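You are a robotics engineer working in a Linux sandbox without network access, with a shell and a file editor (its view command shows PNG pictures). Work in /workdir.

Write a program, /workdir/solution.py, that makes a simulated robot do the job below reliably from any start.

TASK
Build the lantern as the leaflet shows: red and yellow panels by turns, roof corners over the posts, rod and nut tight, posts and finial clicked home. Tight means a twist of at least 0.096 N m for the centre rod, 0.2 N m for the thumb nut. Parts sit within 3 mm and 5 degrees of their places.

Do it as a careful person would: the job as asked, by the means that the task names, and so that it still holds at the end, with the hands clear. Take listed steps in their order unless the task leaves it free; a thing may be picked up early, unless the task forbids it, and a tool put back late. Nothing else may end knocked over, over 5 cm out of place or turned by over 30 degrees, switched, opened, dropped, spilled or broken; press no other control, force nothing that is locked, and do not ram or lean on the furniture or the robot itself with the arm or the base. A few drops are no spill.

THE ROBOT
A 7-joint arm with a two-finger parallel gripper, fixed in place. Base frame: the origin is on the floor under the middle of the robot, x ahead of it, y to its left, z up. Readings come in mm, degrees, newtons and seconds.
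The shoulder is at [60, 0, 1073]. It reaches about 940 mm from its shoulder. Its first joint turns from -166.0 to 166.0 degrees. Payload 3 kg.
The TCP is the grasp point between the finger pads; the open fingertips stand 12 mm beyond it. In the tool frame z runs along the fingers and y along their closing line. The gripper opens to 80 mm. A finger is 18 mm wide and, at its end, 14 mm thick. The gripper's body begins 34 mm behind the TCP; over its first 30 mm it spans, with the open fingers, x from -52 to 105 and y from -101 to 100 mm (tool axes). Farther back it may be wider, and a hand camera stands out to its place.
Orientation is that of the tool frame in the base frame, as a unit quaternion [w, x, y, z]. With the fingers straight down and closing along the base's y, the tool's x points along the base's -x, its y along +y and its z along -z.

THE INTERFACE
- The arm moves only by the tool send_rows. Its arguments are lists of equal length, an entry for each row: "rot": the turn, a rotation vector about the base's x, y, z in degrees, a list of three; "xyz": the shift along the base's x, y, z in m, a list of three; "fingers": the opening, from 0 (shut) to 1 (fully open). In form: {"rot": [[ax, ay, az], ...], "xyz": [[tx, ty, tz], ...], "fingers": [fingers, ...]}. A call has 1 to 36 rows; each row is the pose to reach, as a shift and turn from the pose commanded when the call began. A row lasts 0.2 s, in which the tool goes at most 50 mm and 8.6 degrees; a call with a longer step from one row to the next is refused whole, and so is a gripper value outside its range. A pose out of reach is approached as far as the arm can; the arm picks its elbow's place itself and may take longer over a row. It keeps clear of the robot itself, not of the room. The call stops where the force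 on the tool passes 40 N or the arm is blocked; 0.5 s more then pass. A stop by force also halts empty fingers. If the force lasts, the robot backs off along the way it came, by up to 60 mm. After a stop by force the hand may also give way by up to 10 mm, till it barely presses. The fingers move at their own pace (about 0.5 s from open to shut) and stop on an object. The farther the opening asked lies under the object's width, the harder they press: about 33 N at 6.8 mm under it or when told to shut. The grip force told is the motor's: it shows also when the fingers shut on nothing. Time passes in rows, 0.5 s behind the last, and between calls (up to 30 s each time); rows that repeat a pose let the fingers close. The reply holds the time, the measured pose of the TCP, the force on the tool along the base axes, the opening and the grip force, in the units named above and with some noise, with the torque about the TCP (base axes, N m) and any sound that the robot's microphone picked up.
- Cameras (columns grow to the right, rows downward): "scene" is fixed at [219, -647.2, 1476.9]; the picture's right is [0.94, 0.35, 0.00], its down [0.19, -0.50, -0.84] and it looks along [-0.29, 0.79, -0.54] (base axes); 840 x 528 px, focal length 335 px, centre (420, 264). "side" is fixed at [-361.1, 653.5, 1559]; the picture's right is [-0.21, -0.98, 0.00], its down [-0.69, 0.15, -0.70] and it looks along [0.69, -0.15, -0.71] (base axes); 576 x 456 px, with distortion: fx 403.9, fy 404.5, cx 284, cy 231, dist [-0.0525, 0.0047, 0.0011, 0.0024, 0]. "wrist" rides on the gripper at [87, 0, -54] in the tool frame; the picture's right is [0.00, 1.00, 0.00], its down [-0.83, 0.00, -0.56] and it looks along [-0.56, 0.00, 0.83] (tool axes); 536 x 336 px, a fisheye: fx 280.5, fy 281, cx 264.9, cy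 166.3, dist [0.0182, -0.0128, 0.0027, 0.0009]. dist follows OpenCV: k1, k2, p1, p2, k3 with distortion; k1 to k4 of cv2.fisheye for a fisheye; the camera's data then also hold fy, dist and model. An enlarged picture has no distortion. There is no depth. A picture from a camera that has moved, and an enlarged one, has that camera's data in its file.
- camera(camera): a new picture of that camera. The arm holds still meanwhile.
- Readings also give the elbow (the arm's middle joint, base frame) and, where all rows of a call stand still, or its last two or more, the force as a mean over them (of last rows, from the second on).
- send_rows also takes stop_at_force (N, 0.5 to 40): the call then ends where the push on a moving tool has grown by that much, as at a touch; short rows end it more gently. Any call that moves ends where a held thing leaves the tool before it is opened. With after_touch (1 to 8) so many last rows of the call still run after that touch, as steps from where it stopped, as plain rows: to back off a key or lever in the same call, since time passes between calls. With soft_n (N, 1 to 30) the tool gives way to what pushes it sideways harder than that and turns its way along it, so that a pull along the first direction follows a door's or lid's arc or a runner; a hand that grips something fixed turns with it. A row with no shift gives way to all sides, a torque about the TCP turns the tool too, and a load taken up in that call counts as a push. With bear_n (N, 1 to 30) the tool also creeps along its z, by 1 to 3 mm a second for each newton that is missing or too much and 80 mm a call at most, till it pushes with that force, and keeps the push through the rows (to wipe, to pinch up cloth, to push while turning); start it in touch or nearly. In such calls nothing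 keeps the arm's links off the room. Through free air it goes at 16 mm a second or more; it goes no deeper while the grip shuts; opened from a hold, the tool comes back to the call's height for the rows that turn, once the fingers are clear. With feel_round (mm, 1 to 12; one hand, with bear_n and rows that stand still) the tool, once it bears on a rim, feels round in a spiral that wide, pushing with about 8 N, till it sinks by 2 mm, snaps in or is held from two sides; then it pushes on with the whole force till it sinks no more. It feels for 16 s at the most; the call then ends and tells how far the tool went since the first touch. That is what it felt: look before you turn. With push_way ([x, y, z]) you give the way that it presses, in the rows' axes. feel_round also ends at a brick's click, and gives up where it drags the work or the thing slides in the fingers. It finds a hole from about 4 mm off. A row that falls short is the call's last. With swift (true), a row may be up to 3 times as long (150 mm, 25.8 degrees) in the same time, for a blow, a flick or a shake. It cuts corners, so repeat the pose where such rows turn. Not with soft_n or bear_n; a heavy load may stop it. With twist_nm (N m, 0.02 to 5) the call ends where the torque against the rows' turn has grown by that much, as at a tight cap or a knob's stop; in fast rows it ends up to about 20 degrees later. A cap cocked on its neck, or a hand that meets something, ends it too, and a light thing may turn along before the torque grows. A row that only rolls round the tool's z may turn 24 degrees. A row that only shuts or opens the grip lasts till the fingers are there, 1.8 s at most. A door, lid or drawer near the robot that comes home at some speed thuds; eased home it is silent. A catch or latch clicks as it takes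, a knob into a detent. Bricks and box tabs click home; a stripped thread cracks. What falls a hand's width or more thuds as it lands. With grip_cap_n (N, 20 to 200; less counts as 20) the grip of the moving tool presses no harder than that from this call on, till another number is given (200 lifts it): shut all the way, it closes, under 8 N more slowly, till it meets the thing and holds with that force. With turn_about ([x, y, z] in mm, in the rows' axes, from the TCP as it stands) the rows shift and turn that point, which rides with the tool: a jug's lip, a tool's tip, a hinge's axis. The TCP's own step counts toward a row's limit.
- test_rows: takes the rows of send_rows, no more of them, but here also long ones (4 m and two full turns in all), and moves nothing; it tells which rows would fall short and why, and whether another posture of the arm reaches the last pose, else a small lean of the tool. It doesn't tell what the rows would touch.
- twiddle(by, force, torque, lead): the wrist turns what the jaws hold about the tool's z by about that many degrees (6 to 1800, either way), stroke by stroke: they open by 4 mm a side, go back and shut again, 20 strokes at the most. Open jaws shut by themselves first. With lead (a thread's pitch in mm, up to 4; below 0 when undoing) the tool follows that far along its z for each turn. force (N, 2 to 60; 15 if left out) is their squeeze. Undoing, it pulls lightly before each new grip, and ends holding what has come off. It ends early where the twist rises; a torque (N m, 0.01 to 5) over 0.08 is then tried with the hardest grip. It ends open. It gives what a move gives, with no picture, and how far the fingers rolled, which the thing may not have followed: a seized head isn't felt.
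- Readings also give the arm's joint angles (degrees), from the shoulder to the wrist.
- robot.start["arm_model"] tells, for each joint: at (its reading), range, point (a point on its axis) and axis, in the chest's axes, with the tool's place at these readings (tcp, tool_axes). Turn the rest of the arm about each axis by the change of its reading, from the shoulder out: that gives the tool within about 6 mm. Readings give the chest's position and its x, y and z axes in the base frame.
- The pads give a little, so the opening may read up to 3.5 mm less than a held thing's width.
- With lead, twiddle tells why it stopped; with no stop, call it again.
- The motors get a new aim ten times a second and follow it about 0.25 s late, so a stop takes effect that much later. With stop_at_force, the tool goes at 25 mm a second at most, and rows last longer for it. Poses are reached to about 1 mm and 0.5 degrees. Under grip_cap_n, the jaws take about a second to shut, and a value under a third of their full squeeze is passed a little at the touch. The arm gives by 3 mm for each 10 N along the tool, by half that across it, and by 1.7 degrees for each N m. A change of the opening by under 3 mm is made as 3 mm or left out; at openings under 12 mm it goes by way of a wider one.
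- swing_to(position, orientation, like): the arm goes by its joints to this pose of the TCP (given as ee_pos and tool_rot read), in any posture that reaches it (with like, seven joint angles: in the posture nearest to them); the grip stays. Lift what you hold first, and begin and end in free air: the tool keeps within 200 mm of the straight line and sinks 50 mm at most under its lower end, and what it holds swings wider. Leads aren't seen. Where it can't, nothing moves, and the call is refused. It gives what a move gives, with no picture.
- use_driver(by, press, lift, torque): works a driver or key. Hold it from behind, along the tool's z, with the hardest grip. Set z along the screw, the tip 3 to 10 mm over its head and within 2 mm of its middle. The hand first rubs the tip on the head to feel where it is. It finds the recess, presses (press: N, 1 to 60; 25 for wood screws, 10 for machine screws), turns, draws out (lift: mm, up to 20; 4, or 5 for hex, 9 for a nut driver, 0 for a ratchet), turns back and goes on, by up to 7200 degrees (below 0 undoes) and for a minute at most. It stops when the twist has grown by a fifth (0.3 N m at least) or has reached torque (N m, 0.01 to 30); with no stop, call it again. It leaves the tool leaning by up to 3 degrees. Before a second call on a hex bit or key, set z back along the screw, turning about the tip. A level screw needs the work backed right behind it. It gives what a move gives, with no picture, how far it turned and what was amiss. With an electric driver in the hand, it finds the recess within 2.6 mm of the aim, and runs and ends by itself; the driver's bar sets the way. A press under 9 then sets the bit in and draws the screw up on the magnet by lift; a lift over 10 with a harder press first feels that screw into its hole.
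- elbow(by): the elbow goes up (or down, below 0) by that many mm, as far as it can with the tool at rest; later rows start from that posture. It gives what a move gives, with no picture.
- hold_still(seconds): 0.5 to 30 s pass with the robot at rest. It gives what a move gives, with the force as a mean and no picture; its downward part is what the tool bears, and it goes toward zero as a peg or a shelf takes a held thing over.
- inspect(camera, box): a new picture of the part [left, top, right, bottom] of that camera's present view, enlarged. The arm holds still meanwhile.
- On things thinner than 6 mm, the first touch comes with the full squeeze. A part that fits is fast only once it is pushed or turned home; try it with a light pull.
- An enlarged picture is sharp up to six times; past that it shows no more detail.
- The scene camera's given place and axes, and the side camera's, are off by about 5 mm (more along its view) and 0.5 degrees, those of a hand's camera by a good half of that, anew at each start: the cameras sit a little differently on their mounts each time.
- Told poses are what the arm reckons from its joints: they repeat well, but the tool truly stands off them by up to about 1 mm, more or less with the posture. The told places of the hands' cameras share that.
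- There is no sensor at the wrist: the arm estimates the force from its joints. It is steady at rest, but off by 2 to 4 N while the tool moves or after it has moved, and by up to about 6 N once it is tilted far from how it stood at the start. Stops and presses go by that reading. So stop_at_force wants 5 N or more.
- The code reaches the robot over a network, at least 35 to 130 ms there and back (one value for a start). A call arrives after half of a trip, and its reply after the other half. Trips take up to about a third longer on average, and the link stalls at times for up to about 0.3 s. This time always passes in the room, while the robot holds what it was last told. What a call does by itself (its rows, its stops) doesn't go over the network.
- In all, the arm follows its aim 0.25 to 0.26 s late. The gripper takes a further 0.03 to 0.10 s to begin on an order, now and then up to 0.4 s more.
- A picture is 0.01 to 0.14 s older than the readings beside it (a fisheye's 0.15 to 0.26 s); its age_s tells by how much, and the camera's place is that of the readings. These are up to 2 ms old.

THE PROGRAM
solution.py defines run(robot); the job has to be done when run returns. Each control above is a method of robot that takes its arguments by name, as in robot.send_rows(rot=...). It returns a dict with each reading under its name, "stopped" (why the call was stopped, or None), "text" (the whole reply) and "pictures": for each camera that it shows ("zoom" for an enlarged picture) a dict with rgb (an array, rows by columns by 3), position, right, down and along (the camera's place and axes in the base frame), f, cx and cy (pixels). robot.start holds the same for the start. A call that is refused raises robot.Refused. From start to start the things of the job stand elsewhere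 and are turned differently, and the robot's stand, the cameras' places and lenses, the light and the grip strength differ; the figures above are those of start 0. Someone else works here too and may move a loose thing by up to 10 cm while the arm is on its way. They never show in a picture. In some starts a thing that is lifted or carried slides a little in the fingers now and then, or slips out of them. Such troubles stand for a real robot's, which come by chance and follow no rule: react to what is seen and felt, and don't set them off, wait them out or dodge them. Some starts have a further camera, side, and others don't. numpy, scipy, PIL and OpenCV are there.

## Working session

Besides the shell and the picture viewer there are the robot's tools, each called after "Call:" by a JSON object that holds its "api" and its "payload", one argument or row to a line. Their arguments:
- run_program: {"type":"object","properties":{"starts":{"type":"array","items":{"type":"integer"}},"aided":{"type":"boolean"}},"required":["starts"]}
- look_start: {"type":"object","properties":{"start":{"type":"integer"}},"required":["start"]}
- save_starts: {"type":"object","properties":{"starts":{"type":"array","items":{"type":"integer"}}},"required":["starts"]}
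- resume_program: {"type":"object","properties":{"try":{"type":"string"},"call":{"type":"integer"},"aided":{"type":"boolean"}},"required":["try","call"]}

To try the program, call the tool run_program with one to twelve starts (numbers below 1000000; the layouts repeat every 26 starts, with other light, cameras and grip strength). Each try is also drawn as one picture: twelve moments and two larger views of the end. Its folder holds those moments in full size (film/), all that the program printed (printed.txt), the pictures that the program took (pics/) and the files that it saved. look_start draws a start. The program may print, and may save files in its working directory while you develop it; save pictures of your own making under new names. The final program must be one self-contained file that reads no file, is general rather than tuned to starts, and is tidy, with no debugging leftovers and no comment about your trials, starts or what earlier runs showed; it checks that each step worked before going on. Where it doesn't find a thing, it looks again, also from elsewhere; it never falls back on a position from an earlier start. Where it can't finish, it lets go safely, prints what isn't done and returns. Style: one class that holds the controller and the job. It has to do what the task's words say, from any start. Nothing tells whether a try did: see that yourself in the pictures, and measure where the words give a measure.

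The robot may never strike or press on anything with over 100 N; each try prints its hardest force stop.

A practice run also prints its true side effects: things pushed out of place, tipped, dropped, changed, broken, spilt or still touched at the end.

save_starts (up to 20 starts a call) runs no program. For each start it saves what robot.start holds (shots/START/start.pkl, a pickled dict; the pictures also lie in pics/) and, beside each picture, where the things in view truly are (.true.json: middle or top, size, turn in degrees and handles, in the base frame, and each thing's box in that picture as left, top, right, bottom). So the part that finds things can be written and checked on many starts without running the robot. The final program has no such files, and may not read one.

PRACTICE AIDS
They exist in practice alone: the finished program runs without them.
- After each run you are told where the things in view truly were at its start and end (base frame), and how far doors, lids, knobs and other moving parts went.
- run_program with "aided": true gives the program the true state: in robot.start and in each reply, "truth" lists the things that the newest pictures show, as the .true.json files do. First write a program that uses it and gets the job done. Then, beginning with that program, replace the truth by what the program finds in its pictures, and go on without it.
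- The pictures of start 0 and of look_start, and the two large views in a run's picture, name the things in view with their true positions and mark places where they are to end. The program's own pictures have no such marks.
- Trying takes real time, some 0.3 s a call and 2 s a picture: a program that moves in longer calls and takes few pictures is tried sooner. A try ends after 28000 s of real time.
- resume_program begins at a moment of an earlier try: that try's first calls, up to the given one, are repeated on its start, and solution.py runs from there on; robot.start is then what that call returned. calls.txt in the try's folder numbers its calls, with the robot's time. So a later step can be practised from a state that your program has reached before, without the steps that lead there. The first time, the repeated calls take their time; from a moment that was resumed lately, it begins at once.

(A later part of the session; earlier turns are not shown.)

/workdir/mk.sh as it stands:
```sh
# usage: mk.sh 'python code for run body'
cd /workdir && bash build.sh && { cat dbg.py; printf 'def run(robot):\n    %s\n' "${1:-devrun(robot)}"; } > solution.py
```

View /workdir/runs/047_start79/film.png

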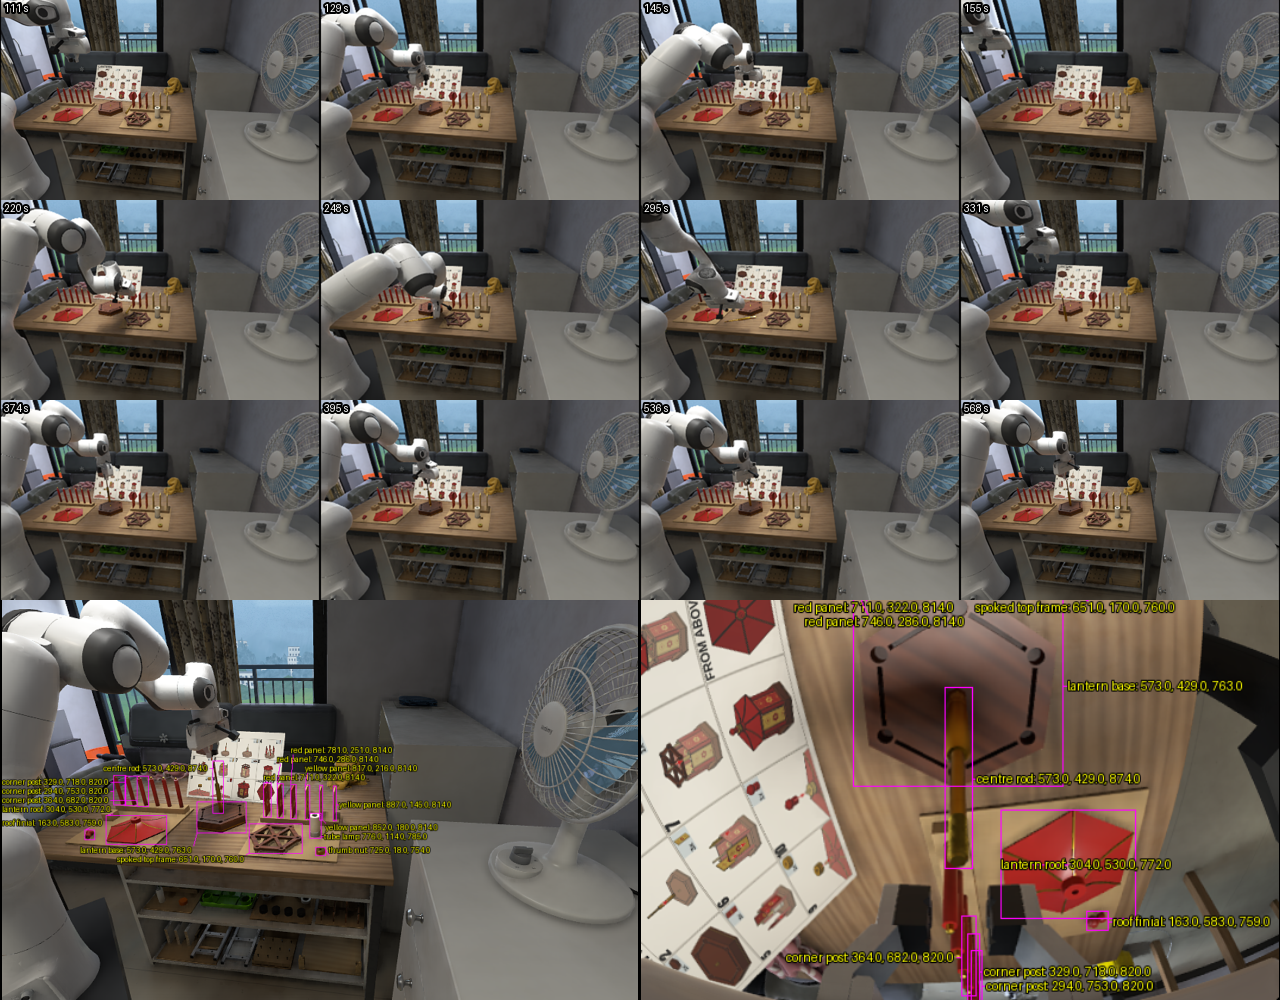

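```bash
cd /workdir && bash mk.sh && tail -2 solution.py && cat src/b2_handling.py
```

```text
def run(robot):
    devrun(robot)


# ---------------------------------------------------------------- how each part is handled

def handling(width, grasps, hover=45, gates=(), pitch=(0, 0), guides=("base",), spare=14, lift=30, aside=0,
             racked=False, twist=0.0, clicks=False, topples=110, dip=0):
    """How a kind of part is taken and fitted.

    width: between the fingers; spare: the opening beyond that; grasps: (cost, the tool's pose on the part);
    racked: whether a rack holds it; lift: to get it free; guides: the built parts that show its seat;
    aside: how far it has to be held out of their way; hover: above its seat, clear of them;
    gates: heights that it only gets below once it is in line; pitch: between tries at a gate, along
    and across the fingers; twist: the torque that makes it tight; clicks: whether it clicks home;
    topples: the greatest tilt at which it is looked for after a fall, 90 where both ends are alike;
    dip: how far the fingertips feel for the ground under it."""
    return SimpleNamespace(**locals())


def end_over_end(part):
    """The part's pose with its ends exchanged."""
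    return turned(part.pose, moved(part.pose, part.model.middle), 180 * part.pose[:3, 0])


def axial_grasps(height, leans, back=0, cost=0.1):
    return [(cost * abs(lean), hand_pose(height * UP, 0, lean) @ pose(-back * UP)) for lean in leans]


def lying_grasps(heights, leans, thickness, yaw=0):
    """Grasps across a part that lies on the ground, with the fingertips just clear of that. The heights,
    and the leans from its axis, are given best first; the camera may be on either side."""
    grasps = []
    for rank, lean in enumerate(leans):
        cosine, sine, _ = np.abs(heading(lean))
        back = 12 + (9 * cosine + 1 - thickness / 2) / sine
        grasps += [(rank + place, hand_pose(height * UP, yaw, side * lean) @ pose(-back * UP))
                   for place, height in enumerate(heights) for side in (1, -1)]
    return grasps


def tilted_rests(kind, tilt, roll=90):
    """The ways to put a kind of part down at the origin at a tilt, other than with its top along x."""
    model = SHAPES[kind]
    rest = pose(turn=(0, tilt, 0)) @ spin(roll) @ pose(-model.middle)
    return [pose(-moved(rest, model.skin)[:, 2].min() * UP, (0, 0, angle)) @ rest for angle in range(60, 301, 30)]


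def regrasp(width, grasps, rests, then=None, dip=0):
    """A way to take a part, the poses in which to put it on the table, and the way to take it from there."""
    return SimpleNamespace(way=handling(width, grasps, spare=min(11, 80 - width), dip=dip), rests=rests, then=then)


def stand_up(kind, width, heights, thickness=None, yaw=0, dip=0):
    """Takes a fallen part high up and stands it on the table."""
    grasps = lying_grasps(heights, (64, 52, 76), thickness or width, yaw)
    return regrasp(width, grasps, [spin(angle) for angle in ((0, 45, 135) if yaw else (0,))], HANDLING[kind], dip)


def lay_out(kind, width, heights, thickness=None, yaw=0, dip=0):
    """Takes a fallen part wherever there is room and lays it so that it can be stood up."""
    grasps = lying_grasps(heights, (90, 105, 75, 120, 60, 135), thickness or width, yaw)
    return regrasp(width, grasps, tilted_rests(kind, 90), STANDING[kind].way, dip)


def face_grasps(heights, leans):
    """Grasps of a panel by its faces, near a long edge."""
    return [(rank + place, hand_pose((-side * 18, 0, height), 0, side * lean))
            for rank, lean in enumerate(leans) for place, height in enumerate(heights) for side in (1, -1)]


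PANEL_GRASPS = [(0.1 * abs(lean) + 2 * (height - 124), hand_pose((-np.sign(lean) * 13, 0, height), 0, lean))
                for lean in (-32, -24, 24, 32) for height in (124, 128)]
PANEL_HANDLING = handling(4, PANEL_GRASPS, 30, [15], (1.0, 0.8), racked=True, topples=90)
HANDLING = {
    "rod": handling(8, axial_grasps(180, (0, 6, 12), cost=0.5), 30, [9.8], (1.2, 1.0),
                    lift=36, racked=True, twist=0.096),
    "lamp": handling(36, axial_grasps(65, (55, -64), 3), 212, [194, 103], (3, 3), spare=18, aside=170),
    "post": handling(15, axial_grasps(122, (0, 10, 20, 30, 38, -10, -20, -30)), 35, [14.5], (1.5, 1.0),
                     spare=12, racked=True, clicks=True),
    "red panel": PANEL_HANDLING,
    "yellow panel": PANEL_HANDLING,
    "frame": handling(10.5, [(0, hand_pose((40, 0, 13)))], 96, [80, 6.5], (1.5, 1.5),
                      ("post", "rod"), aside=170, topples=40),
    "roof": handling(30.5, [(0, hand_pose(46 * UP, yaw)) for yaw in (0, 30)], 86, [35.5, 13], (0.7, 0.7),
                     ("frame", "rod"), spare=18, aside=270, topples=40),
    "nut": handling(29, axial_grasps(13.5, (0,)), 44, [22], (0.7, 0.55), ("roof", "rod"), twist=0.2, topples=90),
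    "finial": handling(23, axial_grasps(22, (0, 20, -20, 38, -38, 48, -48, 58, -58), 6), 30, [6], (0.7, 0.7),
                       ("roof", "rod", "nut"), clicks=True),
}
PANELS = ("red panel", "yellow panel")
STANDING = {
    "rod": stand_up("rod", 15.5, (80, 100, 60)),
    "lamp": stand_up("lamp", 36, (55,)),
    "post": stand_up("post", 15, (110, 90, 65)),
    "finial": stand_up("finial", 22.5, (22,)),
    **{kind: stand_up(kind, 56, (110, 90, 70), 4, 90, dip=5) for kind in PANELS},
}
EDGE_TO_FOOT = regrasp(4, face_grasps((115, 100), (70, 50)), [spin(angle) for angle in (0, 45, 135)], PANEL_HANDLING)
RIM_TO_FACE = regrasp(29, axial_grasps(6.5, (55, 65, 45), 5), tilted_rests("nut", 30))
FACE_TO_RIM = regrasp(29, [(0, hand_pose(11.3 * UP, 0, 135) @ pose((9, 0, -12)))],
                      tilted_rests("nut", 103), RIM_TO_FACE.way)
LAMP_BY_ITS_ENDS = regrasp(74.5, [(0, pose((0, 10, 37.2), (-90, 0, 0)) @ hand_pose((0, 0, 0)))],
                           tilted_rests("lamp", 90), STANDING["lamp"].way)
# What to do with a part that has fallen over, best first.
RESCUES = {
    "rod": [STANDING["rod"], lay_out("rod", 15.5, (80, 60, 100, 40, 20, 8)),
            lay_out("rod", 7.6, (128, 150, 185), 15.5)],
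    "lamp": [STANDING["lamp"], lay_out("lamp", 36, (40, 55, 28, 66)), LAMP_BY_ITS_ENDS],
    "post": [STANDING["post"], lay_out("post", 15, (70, 90, 50, 110, 30, 125, 12))],
    "nut": [RIM_TO_FACE],
    "finial": [STANDING["finial"], lay_out("finial", 22.5, (22,))],
    **{kind: [EDGE_TO_FOOT, STANDING[kind], lay_out(kind, 56, (66, 90, 42, 114, 18), 4, 90, dip=5),
              regrasp(4, face_grasps((66, 94, 38, 120, 12), (90, 65, 115, 40, 140)),
                      tilted_rests(kind, 90, 0), EDGE_TO_FOOT.way)]
       for kind in PANELS},
}
# The shut fingers, to push with, just clear of the ground at the origin.
PUSHERS = [(0.03 * abs(lean), hand_pose((1.5 + 9 * abs(heading(lean)[1])) * UP, 0, lean) @ pose(-12 * UP))
           for lean in (0, -18, -34)]

# The leaflet's steps: each kind of part and its seats on the base.
GROOVE = pose((GROOVE_CIRCLE, 0, 16), (0, 0, 90))
STEPS = [
    ("rod", [pose(BASE_HEIGHT * UP)]),
    ("lamp", [pose(BASE_HEIGHT * UP)]),
    ("post", [pose(SOCKET_CIRCLE * heading(angle) + 16 * UP) for angle in CORNERS]),
    ("red panel", [spin(angle) @ GROOVE for angle in (30, 150, 270)]),
    ("yellow panel", [spin(angle) @ GROOVE for angle in (90, 210, 330)]),
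    ("frame", [pose(150.4 * UP)]),
    ("roof", [pose(160.7 * UP)]),
    ("nut", [pose(208.7 * UP)]),
    ("finial", [pose(224.3 * UP)]),
]
THREAD_LEAD = 1.25
THREAD_LENGTH = 7.5
# Where to try a part that lands on a rim, in units of its pitch, nearest first.
NEAR_TRIES = np.array([radius * heading(angle) for radius, angles in (
    (0, [0]), (1, [0, 180, 60, 240, 120, 300]), (2, [0, 180]), (1.8, [30, 210, 150, 330, 90, 270]),
    (3, [0, 180]), (2.7, [20, 200, 160, 340, 60, 240, 120, 300])) for angle in angles])
```

Call:
{"api": "run_program", "payload": {
  "starts": [82,75,78,80],
  "aided": true
}}

```text
start 82: the program ran to its end; ended at 1660 s after 808 calls; force stops 0; side effects: none; picture: runs/048_start82/film.png
truly, at the start (base frame, mm): lantern base middle [379.0, 477.0, 763.0], turned -52.0 degrees; red panel middle [569.0, 392.0, 814.0], turned -135.0 degrees; yellow panel middle [675.0, 286.0, 814.0], turned -135.0 degrees; red panel middle [605.0, 357.0, 814.0], turned -135.0 degrees; yellow panel middle [711.0, 251.0, 814.0], turned -135.0 degrees; red panel middle [640.0, 322.0, 814.0], turned -135.0 degrees; yellow panel middle [746.0, 216.0, 814.0], turned -135.0 degrees; tube lamp middle [680.0, 163.0, 785.0], turned 57.0 degrees; spoked top frame middle [509.0, 240.0, 760.0], turned -45.0 degrees; lantern roof middle [167.0, 611.0, 772.0], turned 128.0 degrees; centre rod middle [99.0, 757.0, 848.0], turned 45.0 degrees; thumb nut middle [577.0, 119.0, 754.0], turned 65.0 degrees; roof finial middle [25.0, 682.0, 764.0], turned 45.0 degrees; corner post middle [152.0, 824.0, 820.0], turned 45.0 degrees; corner post middle [187.0, 788.0, 820.0], turned 45.0 degrees; corner post middle [223.0, 753.0, 820.0], turned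 45.0 degrees
truly, at the end (base frame, mm): lantern base middle [383.0, 473.0, 763.0], turned -52.0 degrees; red panel middle [435.0, 515.0, 822.0], turned -52.0 degrees; yellow panel middle [373.0, 540.0, 822.0], turned -172.0 degrees; red panel middle [320.0, 498.0, 822.0], turned -112.0 degrees; yellow panel middle [445.0, 448.0, 822.0], turned -113.0 degrees; red panel middle [392.0, 407.0, 822.0], turned -172.0 degrees; yellow panel middle [330.0, 432.0, 822.0], turned -52.0 degrees; tube lamp middle [384.0, 474.0, 811.0], turned 80.0 degrees; spoked top frame middle [383.0, 473.0, 896.0], turned -52.0 degrees; lantern roof middle [383.0, 473.0, 925.0], turned 130.0 degrees; centre rod middle [383.0, 473.0, 875.0], turned 131.0 degrees; thumb nut middle [383.0, 473.0, 955.0], turned 170.0 degrees; roof finial middle [383.0, 473.0, 981.0], turned -6.0 degrees; corner post middle [354.0, 401.0, 828.0], turned 6.0 degrees; corner post middle [305.0, 462.0, 828.0], turned 6.0 degrees; corner post middle [431.0, 412.0, 828.0], turned 21.0 degrees
Trying again, as the yellow panel does not go in.
Trying again, as the nut does not get down to its thread.
DONE
step 18 real 2082 s sim 1660.2

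start 75: the program ran to its end; ended at 1662 s after 751 calls; force stops 0; side effects: none; picture: runs/048_start75/film.png
truly, at the start (base frame, mm): lantern base middle [525.0, 367.0, 763.0], turned -29.0 degrees; red panel middle [658.0, 266.0, 814.0], turned -134.0 degrees; yellow panel middle [765.0, 161.0, 814.0], turned -134.0 degrees; red panel middle [694.0, 231.0, 814.0], turned -134.0 degrees; yellow panel middle [801.0, 126.0, 814.0], turned -134.0 degrees; red panel middle [730.0, 196.0, 814.0], turned -134.0 degrees; yellow panel middle [837.0, 92.0, 814.0], turned -134.0 degrees; tube lamp middle [739.0, 27.0, 785.0], turned -44.0 degrees; spoked top frame middle [600.0, 113.0, 760.0], turned -44.0 degrees; lantern roof middle [244.0, 477.0, 772.0], turned -46.0 degrees; centre rod middle [184.0, 634.0, 848.0], turned 44.0 degrees; thumb nut middle [778.0, 67.0, 754.0], turned 42.0 degrees; roof finial middle [125.0, 561.0, 759.0], turned -131.0 degrees; corner post middle [239.0, 700.0, 820.0], turned 44.0 degrees; corner post middle [273.0, 664.0, 820.0], turned 44.0 degrees; corner post middle [308.0, 628.0, 820.0], turned 44.0 degrees
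truly, at the end (base frame, mm): lantern base middle [525.0, 367.0, 763.0], turned -29.0 degrees; red panel middle [558.0, 426.0, 822.0], turned -30.0 degrees; yellow panel middle [593.0, 367.0, 822.0], turned -89.0 degrees; red panel middle [560.0, 309.0, 822.0], turned -150.0 degrees; yellow panel middle [491.0, 425.0, 822.0], turned -149.0 degrees; red panel middle [458.0, 366.0, 822.0], turned -90.0 degrees; yellow panel middle [492.0, 308.0, 822.0], turned 151.0 degrees; tube lamp middle [525.0, 366.0, 811.0], turned 1.0 degrees; spoked top frame middle [526.0, 367.0, 896.0], turned -30.0 degrees; lantern roof middle [526.0, 367.0, 925.0], turned -87.0 degrees; centre rod middle [525.0, 367.0, 875.0], turned 110.0 degrees; thumb nut middle [525.0, 367.0, 955.0], turned 141.0 degrees; roof finial middle [525.0, 367.0, 981.0], turned -138.0 degrees; corner post middle [458.0, 327.0, 828.0], turned 15.0 degrees; corner post middle [527.0, 289.0, 828.0], turned 1.0 degrees; corner post middle [457.0, 405.0, 828.0], turned 47.0 degrees
Trying again, as the lamp does not come to rest on its seat.
Trying again, as the nut is not where it was.
DONE
step 18 real 2002 s sim 1662.4

start 78: the program ran to its end; ended at 1653 s after 756 calls; force stops 0; side effects: none; picture: runs/048_start78/film.png
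truly, at the start (base frame, mm): lantern base middle [444.0, 513.0, 763.0], turned -124.0 degrees; red panel middle [595.0, 412.0, 814.0], turned -133.0 degrees; yellow panel middle [704.0, 309.0, 814.0], turned -133.0 degrees; red panel middle [632.0, 378.0, 814.0], turned -133.0 degrees; yellow panel middle [741.0, 274.0, 814.0], turned -133.0 degrees; red panel middle [668.0, 343.0, 814.0], turned -133.0 degrees; yellow panel middle [777.0, 240.0, 814.0], turned -133.0 degrees; tube lamp middle [638.0, 130.0, 785.0], turned 79.0 degrees; spoked top frame middle [539.0, 258.0, 760.0], turned -43.0 degrees; lantern roof middle [198.0, 636.0, 772.0], turned -46.0 degrees; centre rod middle [137.0, 793.0, 848.0], turned 44.0 degrees; thumb nut middle [602.0, 85.0, 754.0], turned 56.0 degrees; roof finial middle [34.0, 696.0, 759.0], turned -135.0 degrees; corner post middle [191.0, 859.0, 820.0], turned 44.0 degrees; corner post middle [226.0, 823.0, 820.0], turned 44.0 degrees; corner post middle [260.0, 787.0, 820.0], turned 44.0 degrees
truly, at the end (base frame, mm): lantern base middle [444.0, 513.0, 763.0], turned -124.0 degrees; red panel middle [449.0, 580.0, 822.0], turned 176.0 degrees; yellow panel middle [505.0, 542.0, 822.0], turned -64.0 degrees; red panel middle [500.0, 476.0, 822.0], turned -124.0 degrees; yellow panel middle [388.0, 550.0, 822.0], turned -124.0 degrees; red panel middle [384.0, 483.0, 822.0], turned -64.0 degrees; yellow panel middle [439.0, 445.0, 822.0], turned 176.0 degrees; tube lamp middle [443.0, 512.0, 811.0], turned 121.0 degrees; spoked top frame middle [444.0, 512.0, 896.0], turned -64.0 degrees; lantern roof middle [443.0, 513.0, 925.0], turned -60.0 degrees; centre rod middle [444.0, 513.0, 875.0], turned 122.0 degrees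; thumb nut middle [444.0, 513.0, 955.0], turned 169.0 degrees; roof finial middle [444.0, 513.0, 981.0], turned -114.0 degrees; corner post middle [401.0, 448.0, 828.0], turned 9.0 degrees; corner post middle [366.0, 518.0, 828.0], turned 26.0 degrees; corner post middle [478.0, 443.0, 828.0], turned 26.0 degrees
DONE
step 18 real 1894 s sim 1653.4

start 80: the program ran to its end; ended at 1444 s after 675 calls; force stops 0; side effects: none; picture: runs/048_start80/film.png
truly, at the start (base frame, mm): lantern base middle [408.0, 455.0, 763.0], turned -49.0 degrees; red panel middle [569.0, 392.0, 814.0], turned -135.0 degrees; yellow panel middle [675.0, 286.0, 814.0], turned -135.0 degrees; red panel middle [605.0, 357.0, 814.0], turned -135.0 degrees; yellow panel middle [711.0, 251.0, 814.0], turned -135.0 degrees; red panel middle [640.0, 322.0, 814.0], turned -135.0 degrees; yellow panel middle [746.0, 216.0, 814.0], turned -135.0 degrees; tube lamp middle [683.0, 177.0, 785.0], turned -90.0 degrees; spoked top frame middle [509.0, 240.0, 760.0], turned -45.0 degrees; lantern roof middle [189.0, 616.0, 772.0], turned -41.0 degrees; centre rod middle [114.0, 767.0, 848.0], turned 49.0 degrees; thumb nut middle [610.0, 155.0, 754.0], turned 115.0 degrees; roof finial middle [53.0, 668.0, 759.0], turned -149.0 degrees; corner post middle [162.0, 837.0, 820.0], turned 49.0 degrees; corner post middle [200.0, 805.0, 820.0], turned 49.0 degrees; corner post middle [238.0, 772.0, 820.0], turned 49.0 degrees
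truly, at the end (base frame, mm): lantern base middle [408.0, 456.0, 763.0], turned -49.0 degrees; red panel middle [460.0, 499.0, 822.0], turned -49.0 degrees; yellow panel middle [395.0, 522.0, 822.0], turned -169.0 degrees; red panel middle [345.0, 477.0, 822.0], turned -108.0 degrees; yellow panel middle [472.0, 433.0, 822.0], turned -109.0 degrees; red panel middle [422.0, 390.0, 822.0], turned -169.0 degrees; yellow panel middle [358.0, 411.0, 822.0], turned -49.0 degrees; tube lamp middle [408.0, 456.0, 811.0], turned -64.0 degrees; spoked top frame middle [409.0, 456.0, 896.0], turned -49.0 degrees; lantern roof middle [408.0, 455.0, 925.0], turned -48.0 degrees; centre rod middle [408.0, 456.0, 875.0], turned 126.0 degrees; thumb nut middle [408.0, 456.0, 955.0], turned -115.0 degrees; roof finial middle [408.0, 456.0, 981.0], turned -86.0 degrees; corner post middle [383.0, 382.0, 828.0], turned 26.0 degrees; corner post middle [332.0, 441.0, 828.0], turned 27.0 degrees; corner post middle [460.0, 397.0, 828.0], turned 26.0 degrees
Trying again, as the nut does not get tight.
DONE
step 18 real 1800 s sim 1444.0
```

```bash
cd /workdir; for s in 82 75 80; do echo "=== $s"; grep -n -B9 -A3 "!! Trying" runs/048_start$s/log.txt | cut -c1-230; done
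```

```text
=== 82
197- joints [61, 18, 2, 120, -38, 34, 86]
198- plan yellow panel H pick [ 10. -22.  24.] 528 tests 1 0.0s
199- fit86 #416 yellow panel q=0.99 seen 0.59 d [-0.9 2.6 0.0 | -0.1 0.2 -0.1]  true-fit [1.3 0.6 0.7] tilt 0/0.2 yaw -135
200- picked #420 w 4.0 g 30
201- fit87 #423 lantern q=0.91 seen 0.52 d [1.1 -1.5 0.1 | 0.0 0.0 0.1]  true-fit [-0.9  2.5  0.6] tilt 0/0.0 yaw -52
202- fit88 #425 yellow panel held q=0.97 seen 0.76 d [-0.4 0.6 0.7 | -0.1 -0.3 -0.3] foot [-1.1  0.5  0.9] first 0.97 true-fit [0.4 0.3 0.8] tilt 39/38.8 yaw -124
203- fit89 #430 lantern q=0.21 seen 0.13 d [0.0 0.0 0.0 | 0.0 0.0 0.1]  true-fit [-0.9  2.5  0.6] tilt 0/0.0 yaw -52
204- put [  7. -23.  18.] 419
205- not entered 15 22.0>21.8 12.3>17.5 21.5>21.1 12.3>17.6 21.5>20.9 12.3>17.5 21.5>20.5 12.3>17.5 21.5>20.5 12.3>17.5 21.5>20.4 12.3>17.2 21.5>20.7 12.3>17.5 21.5>20.3 12.3>17.5 21.5>20.2 12.3>17.4 21.5>20.2 12.3>17.3 21.5>20.2 
206:!! Trying again, as the yellow panel does not go in.
207- joints [37, 14, 14, 136, 23, 9, -40]
208- fit90 #516 lantern q=0.96 seen 0.54 d [0.1 0.9 0.0 | 0.0 0.0 -0.0]  true-fit [-1.   1.6  0.6] tilt 0/0.0 yaw -52
209- fit91 #518 yellow panel held q=0.96 seen 0.65 d [-0.5 0.1 -0.6 | 0.0 0.2 -0.1] foot [-0.1 -0.  -0.7] first 0.96 true-fit [1.  0.2 0.1] tilt 39/39.0 yaw -89
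--
270-   #694 send_rows {'stop_at_force': 12}: stopped in row 2: the force on the tool changed by as much as was asked; the commanded pose now lies on the row's line, as far along as the tool got
271- picked #696 w 28.8 g 30
272- fit118 #698 lantern q=0.88 seen 0.59 d [0.1 1.5 -0.1 | 0.0 0.0 -0.7]  true-fit [-0.3  0.5  0.5] tilt 0/0.0 yaw -52
273- fit119 #699 nut held q=0.75 seen 0.87 d [-0.3 0.3 -0.2 | -0.0 -0.3 -0.0] foot [-0.4  0.3 -0.2] first 0.68 true-fit [ 0.5 -0.3  1.7] tilt 15/14.5 yaw 90
274- fit120 #703 lantern q=0.87 seen 0.52 d [-0.3 -0.0 0.0 | 0.0 0.0 -0.0]  true-fit [-0.   0.5  0.4] tilt 0/0.0 yaw -52
275- fit121 #704 nut held q=0.75 seen 0.87 d [0.5 0.1 -0.4 | -0.0 -0.1 -0.0] foot [ 0.5  0.1 -0.4] first 0.75 true-fit [0.  0.8 1.1] tilt 1/0.2 yaw -124
276- put [ -0.  -0. 146.] 493
277- entered #711 gate 22 at [ 0.7 -0. ] calls 6 19.3>24.9 19.3>20.4
278-   #712 send_rows {'stop_at_force': 12}: stopped in row 3: the force on the tool changed by as much as was asked; the commanded pose now lies on the row's line, as far along as the tool got
279:!! Trying again, as the nut does not get down to its thread.
280- joints [30, 9, 27, 118, -5, 53, -143]
281- fit122 #715 lantern q=0.84 seen 0.60 d [0.7 0.2 0.0 | 0.0 0.0 -4.2]  true-fit [-1.7  0.3  0.4] tilt 0/0.0 yaw -52
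282- fit123 #716 nut held q=0.66 seen 0.73 d [2.0 0.1 1.9 | 0.0 -16.4 -0.0] foot [-1.9  0.1  1.2] first 0.51 true-fit [ 0.8 -0.3  2.3] tilt 2/1.7 yaw 113
=== 75
45- plan lamp H pick [ 12. -54.  13.] 501 tests 1 0.2s
46- fit26 #81 lamp q=0.62 seen 0.72 d [1.0 0.7 0.4 | -0.0 0.0 -0.0]  true-fit [-1.1 -0.4  0.6] tilt 0/0.1 yaw -44
47- picked #85 w 34.3 g 29
48- fit27 #87 lantern q=0.99 seen 0.94 d [0.1 0.5 0.1 | 0.0 0.0 -0.1]  true-fit [-0.4 -0.1  0.4] tilt 0/0.0 yaw -29
49- fit28 #88 lamp held q=0.95 seen 0.52 d [-0.5 0.3 -1.1 | 0.1 0.2 -0.2] foot [-0.4  0.  -1.3] first 0.95 true-fit [0.7 0.9 0.3] tilt 70/70.1 yaw -40
50- put [ 21. -51.  23.] 410
51- entered #97 gate 194 at [0. 0.] calls 6 191.3>191.5
52- entered #103 gate 103 at [0. 0.] calls 6 100.3>100.6
53-   #104 send_rows {'stop_at_force': 12}: out of reach, approached as far as the arm can: row 14 (row 14: joint 6 at its end (1 is at the shoulder); short by 4.0 mm and 0.0 degrees)
54:!! Trying again, as the lamp does not come to rest on its seat.
55- joints [129, -31, -92, 144, 0, -13, -38] UNWOUND [37, -32, 1, 137, 0, 70, 0]
56- fit29 #109 lantern q=0.99 seen 0.95 d [0.1 1.1 0.0 | 0.0 0.0 0.4]  true-fit [-0.4 -0.7  0.4] tilt 0/0.0 yaw -29
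57- fit30 #110 lamp held q=0.96 seen 0.55 d [-0.1 0.1 0.1 | 0.1 0.1 -0.1] foot [ 0.  -0.1 -0. ] first 0.96 true-fit [0.1 1.2 0.8] tilt 70/70.5 yaw -5
--
264- lows 4.0>3.5 -4.5>-0.4 -0.4>-0.5
265- fit113 #595 roof q=0.93 seen 0.95 d [1.3 -0.1 -0.5 | 0.1 -0.0 -0.4]  true-fit [0.6 0.3 0.5] tilt 0/0.1 yaw -90
266-== saved step17 call 595 real 1327 s sim 1216.2 {'send_rows': 810, 'camera': 8, 'inspect': 77, 'test_rows': 73, 'twiddle': 156, 'swing_to': 1}
267---- step 17 nut at [0.0 0.0 208.7 | 0.0 0.0 0.0]
268- joints [88, -30, -36, 136, -27, 62, 47]
269- search114 #599 nut 0.58 [777.5 67.6 747.4 | 0.0 0.0 -0.0] true-fit [ 0.5 -0.6  0.3] tilt 0/0.0 yaw 42 0.5s
270- fit115 #599 nut q=0.60 seen 0.88 d [-0.1 0.0 -0.1 | -0.0 -0.0 -0.0] settle 0 of 0.60 0.64 true-fit [ 0.6 -0.6  0.4] tilt 0/0.0 yaw 42
271- plan nut H pick [-0. -0. 40.] 641 tests 1 0.1s
272- fit116 #602 nut q=0.04 seen 0.87 d [-1.1 -0.5 -0.0 | 0.0 -0.0 -0.0]  true-fit [-58.3  15.9   0.4] tilt 0/0.0 yaw 41
273:!! Trying again, as the nut is not where it was.
274- joints [31, 51, -34, 82, 32, 57, -56]
275- search117 #608 nut 0.00 None  0.0s
276- search118 #610 nut 0.00 None  0.0s
=== 80
272- ROOF TURN 1.3 true 1.0
273-   #589 twiddle {'by': 1800, 'force': 30, 'torque': 0.07, 'lead': 1.25}: fingers rolled: 616.0 / strokes: 8 / stopped: the twist at the wrist rose to the torque asked for
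274-   #592 twiddle {'by': 150, 'force': 30, 'torque': 0.30000000000000004, 'lead': 1.25}: fingers rolled: 150.0 / strokes: 2
275-   #595 twiddle {'by': 150, 'force': 30, 'torque': 0.30000000000000004, 'lead': 1.25}: fingers rolled: 150.0 / strokes: 2
276-   #598 twiddle {'by': 150, 'force': 30, 'torque': 0.30000000000000004, 'lead': 1.25}: fingers rolled: 150.0 / strokes: 2
277-   #601 twiddle {'by': 150, 'force': 30, 'torque': 0.26, 'lead': 1.25}: fingers rolled: 150.0 / strokes: 2
278-   #604 twiddle {'by': 150, 'force': 30, 'torque': 0.26, 'lead': 1.25}: fingers rolled: 150.0 / strokes: 2
279-   #607 twiddle {'by': 150, 'force': 30, 'torque': 0.22999999999999998, 'lead': 1.25}: fingers rolled: 150.0 / strokes: 2
280-   #610 twiddle {'by': 150, 'force': 30, 'torque': 0.22999999999999998, 'lead': 1.25}: fingers rolled: 150.0 / strokes: 2
281:!! Trying again, as the nut does not get tight.
282- fit121 #614 nut q=0.69 seen 0.78 d [0.2 -0.0 0.4 | 0.1 0.0 -0.0]  true-fit [-0.9  0.2  0.4] tilt 0/0.1 yaw 174
283- joints [34, 8, 19, 118, -4, 55, 28]
284- fit122 #617 lantern q=0.96 seen 0.15 d [0.0 -0.1 -0.1 | 0.0 0.0 -0.0]  true-fit [-0.8  0.3 -0.1] tilt 0/0.0 yaw -49
```

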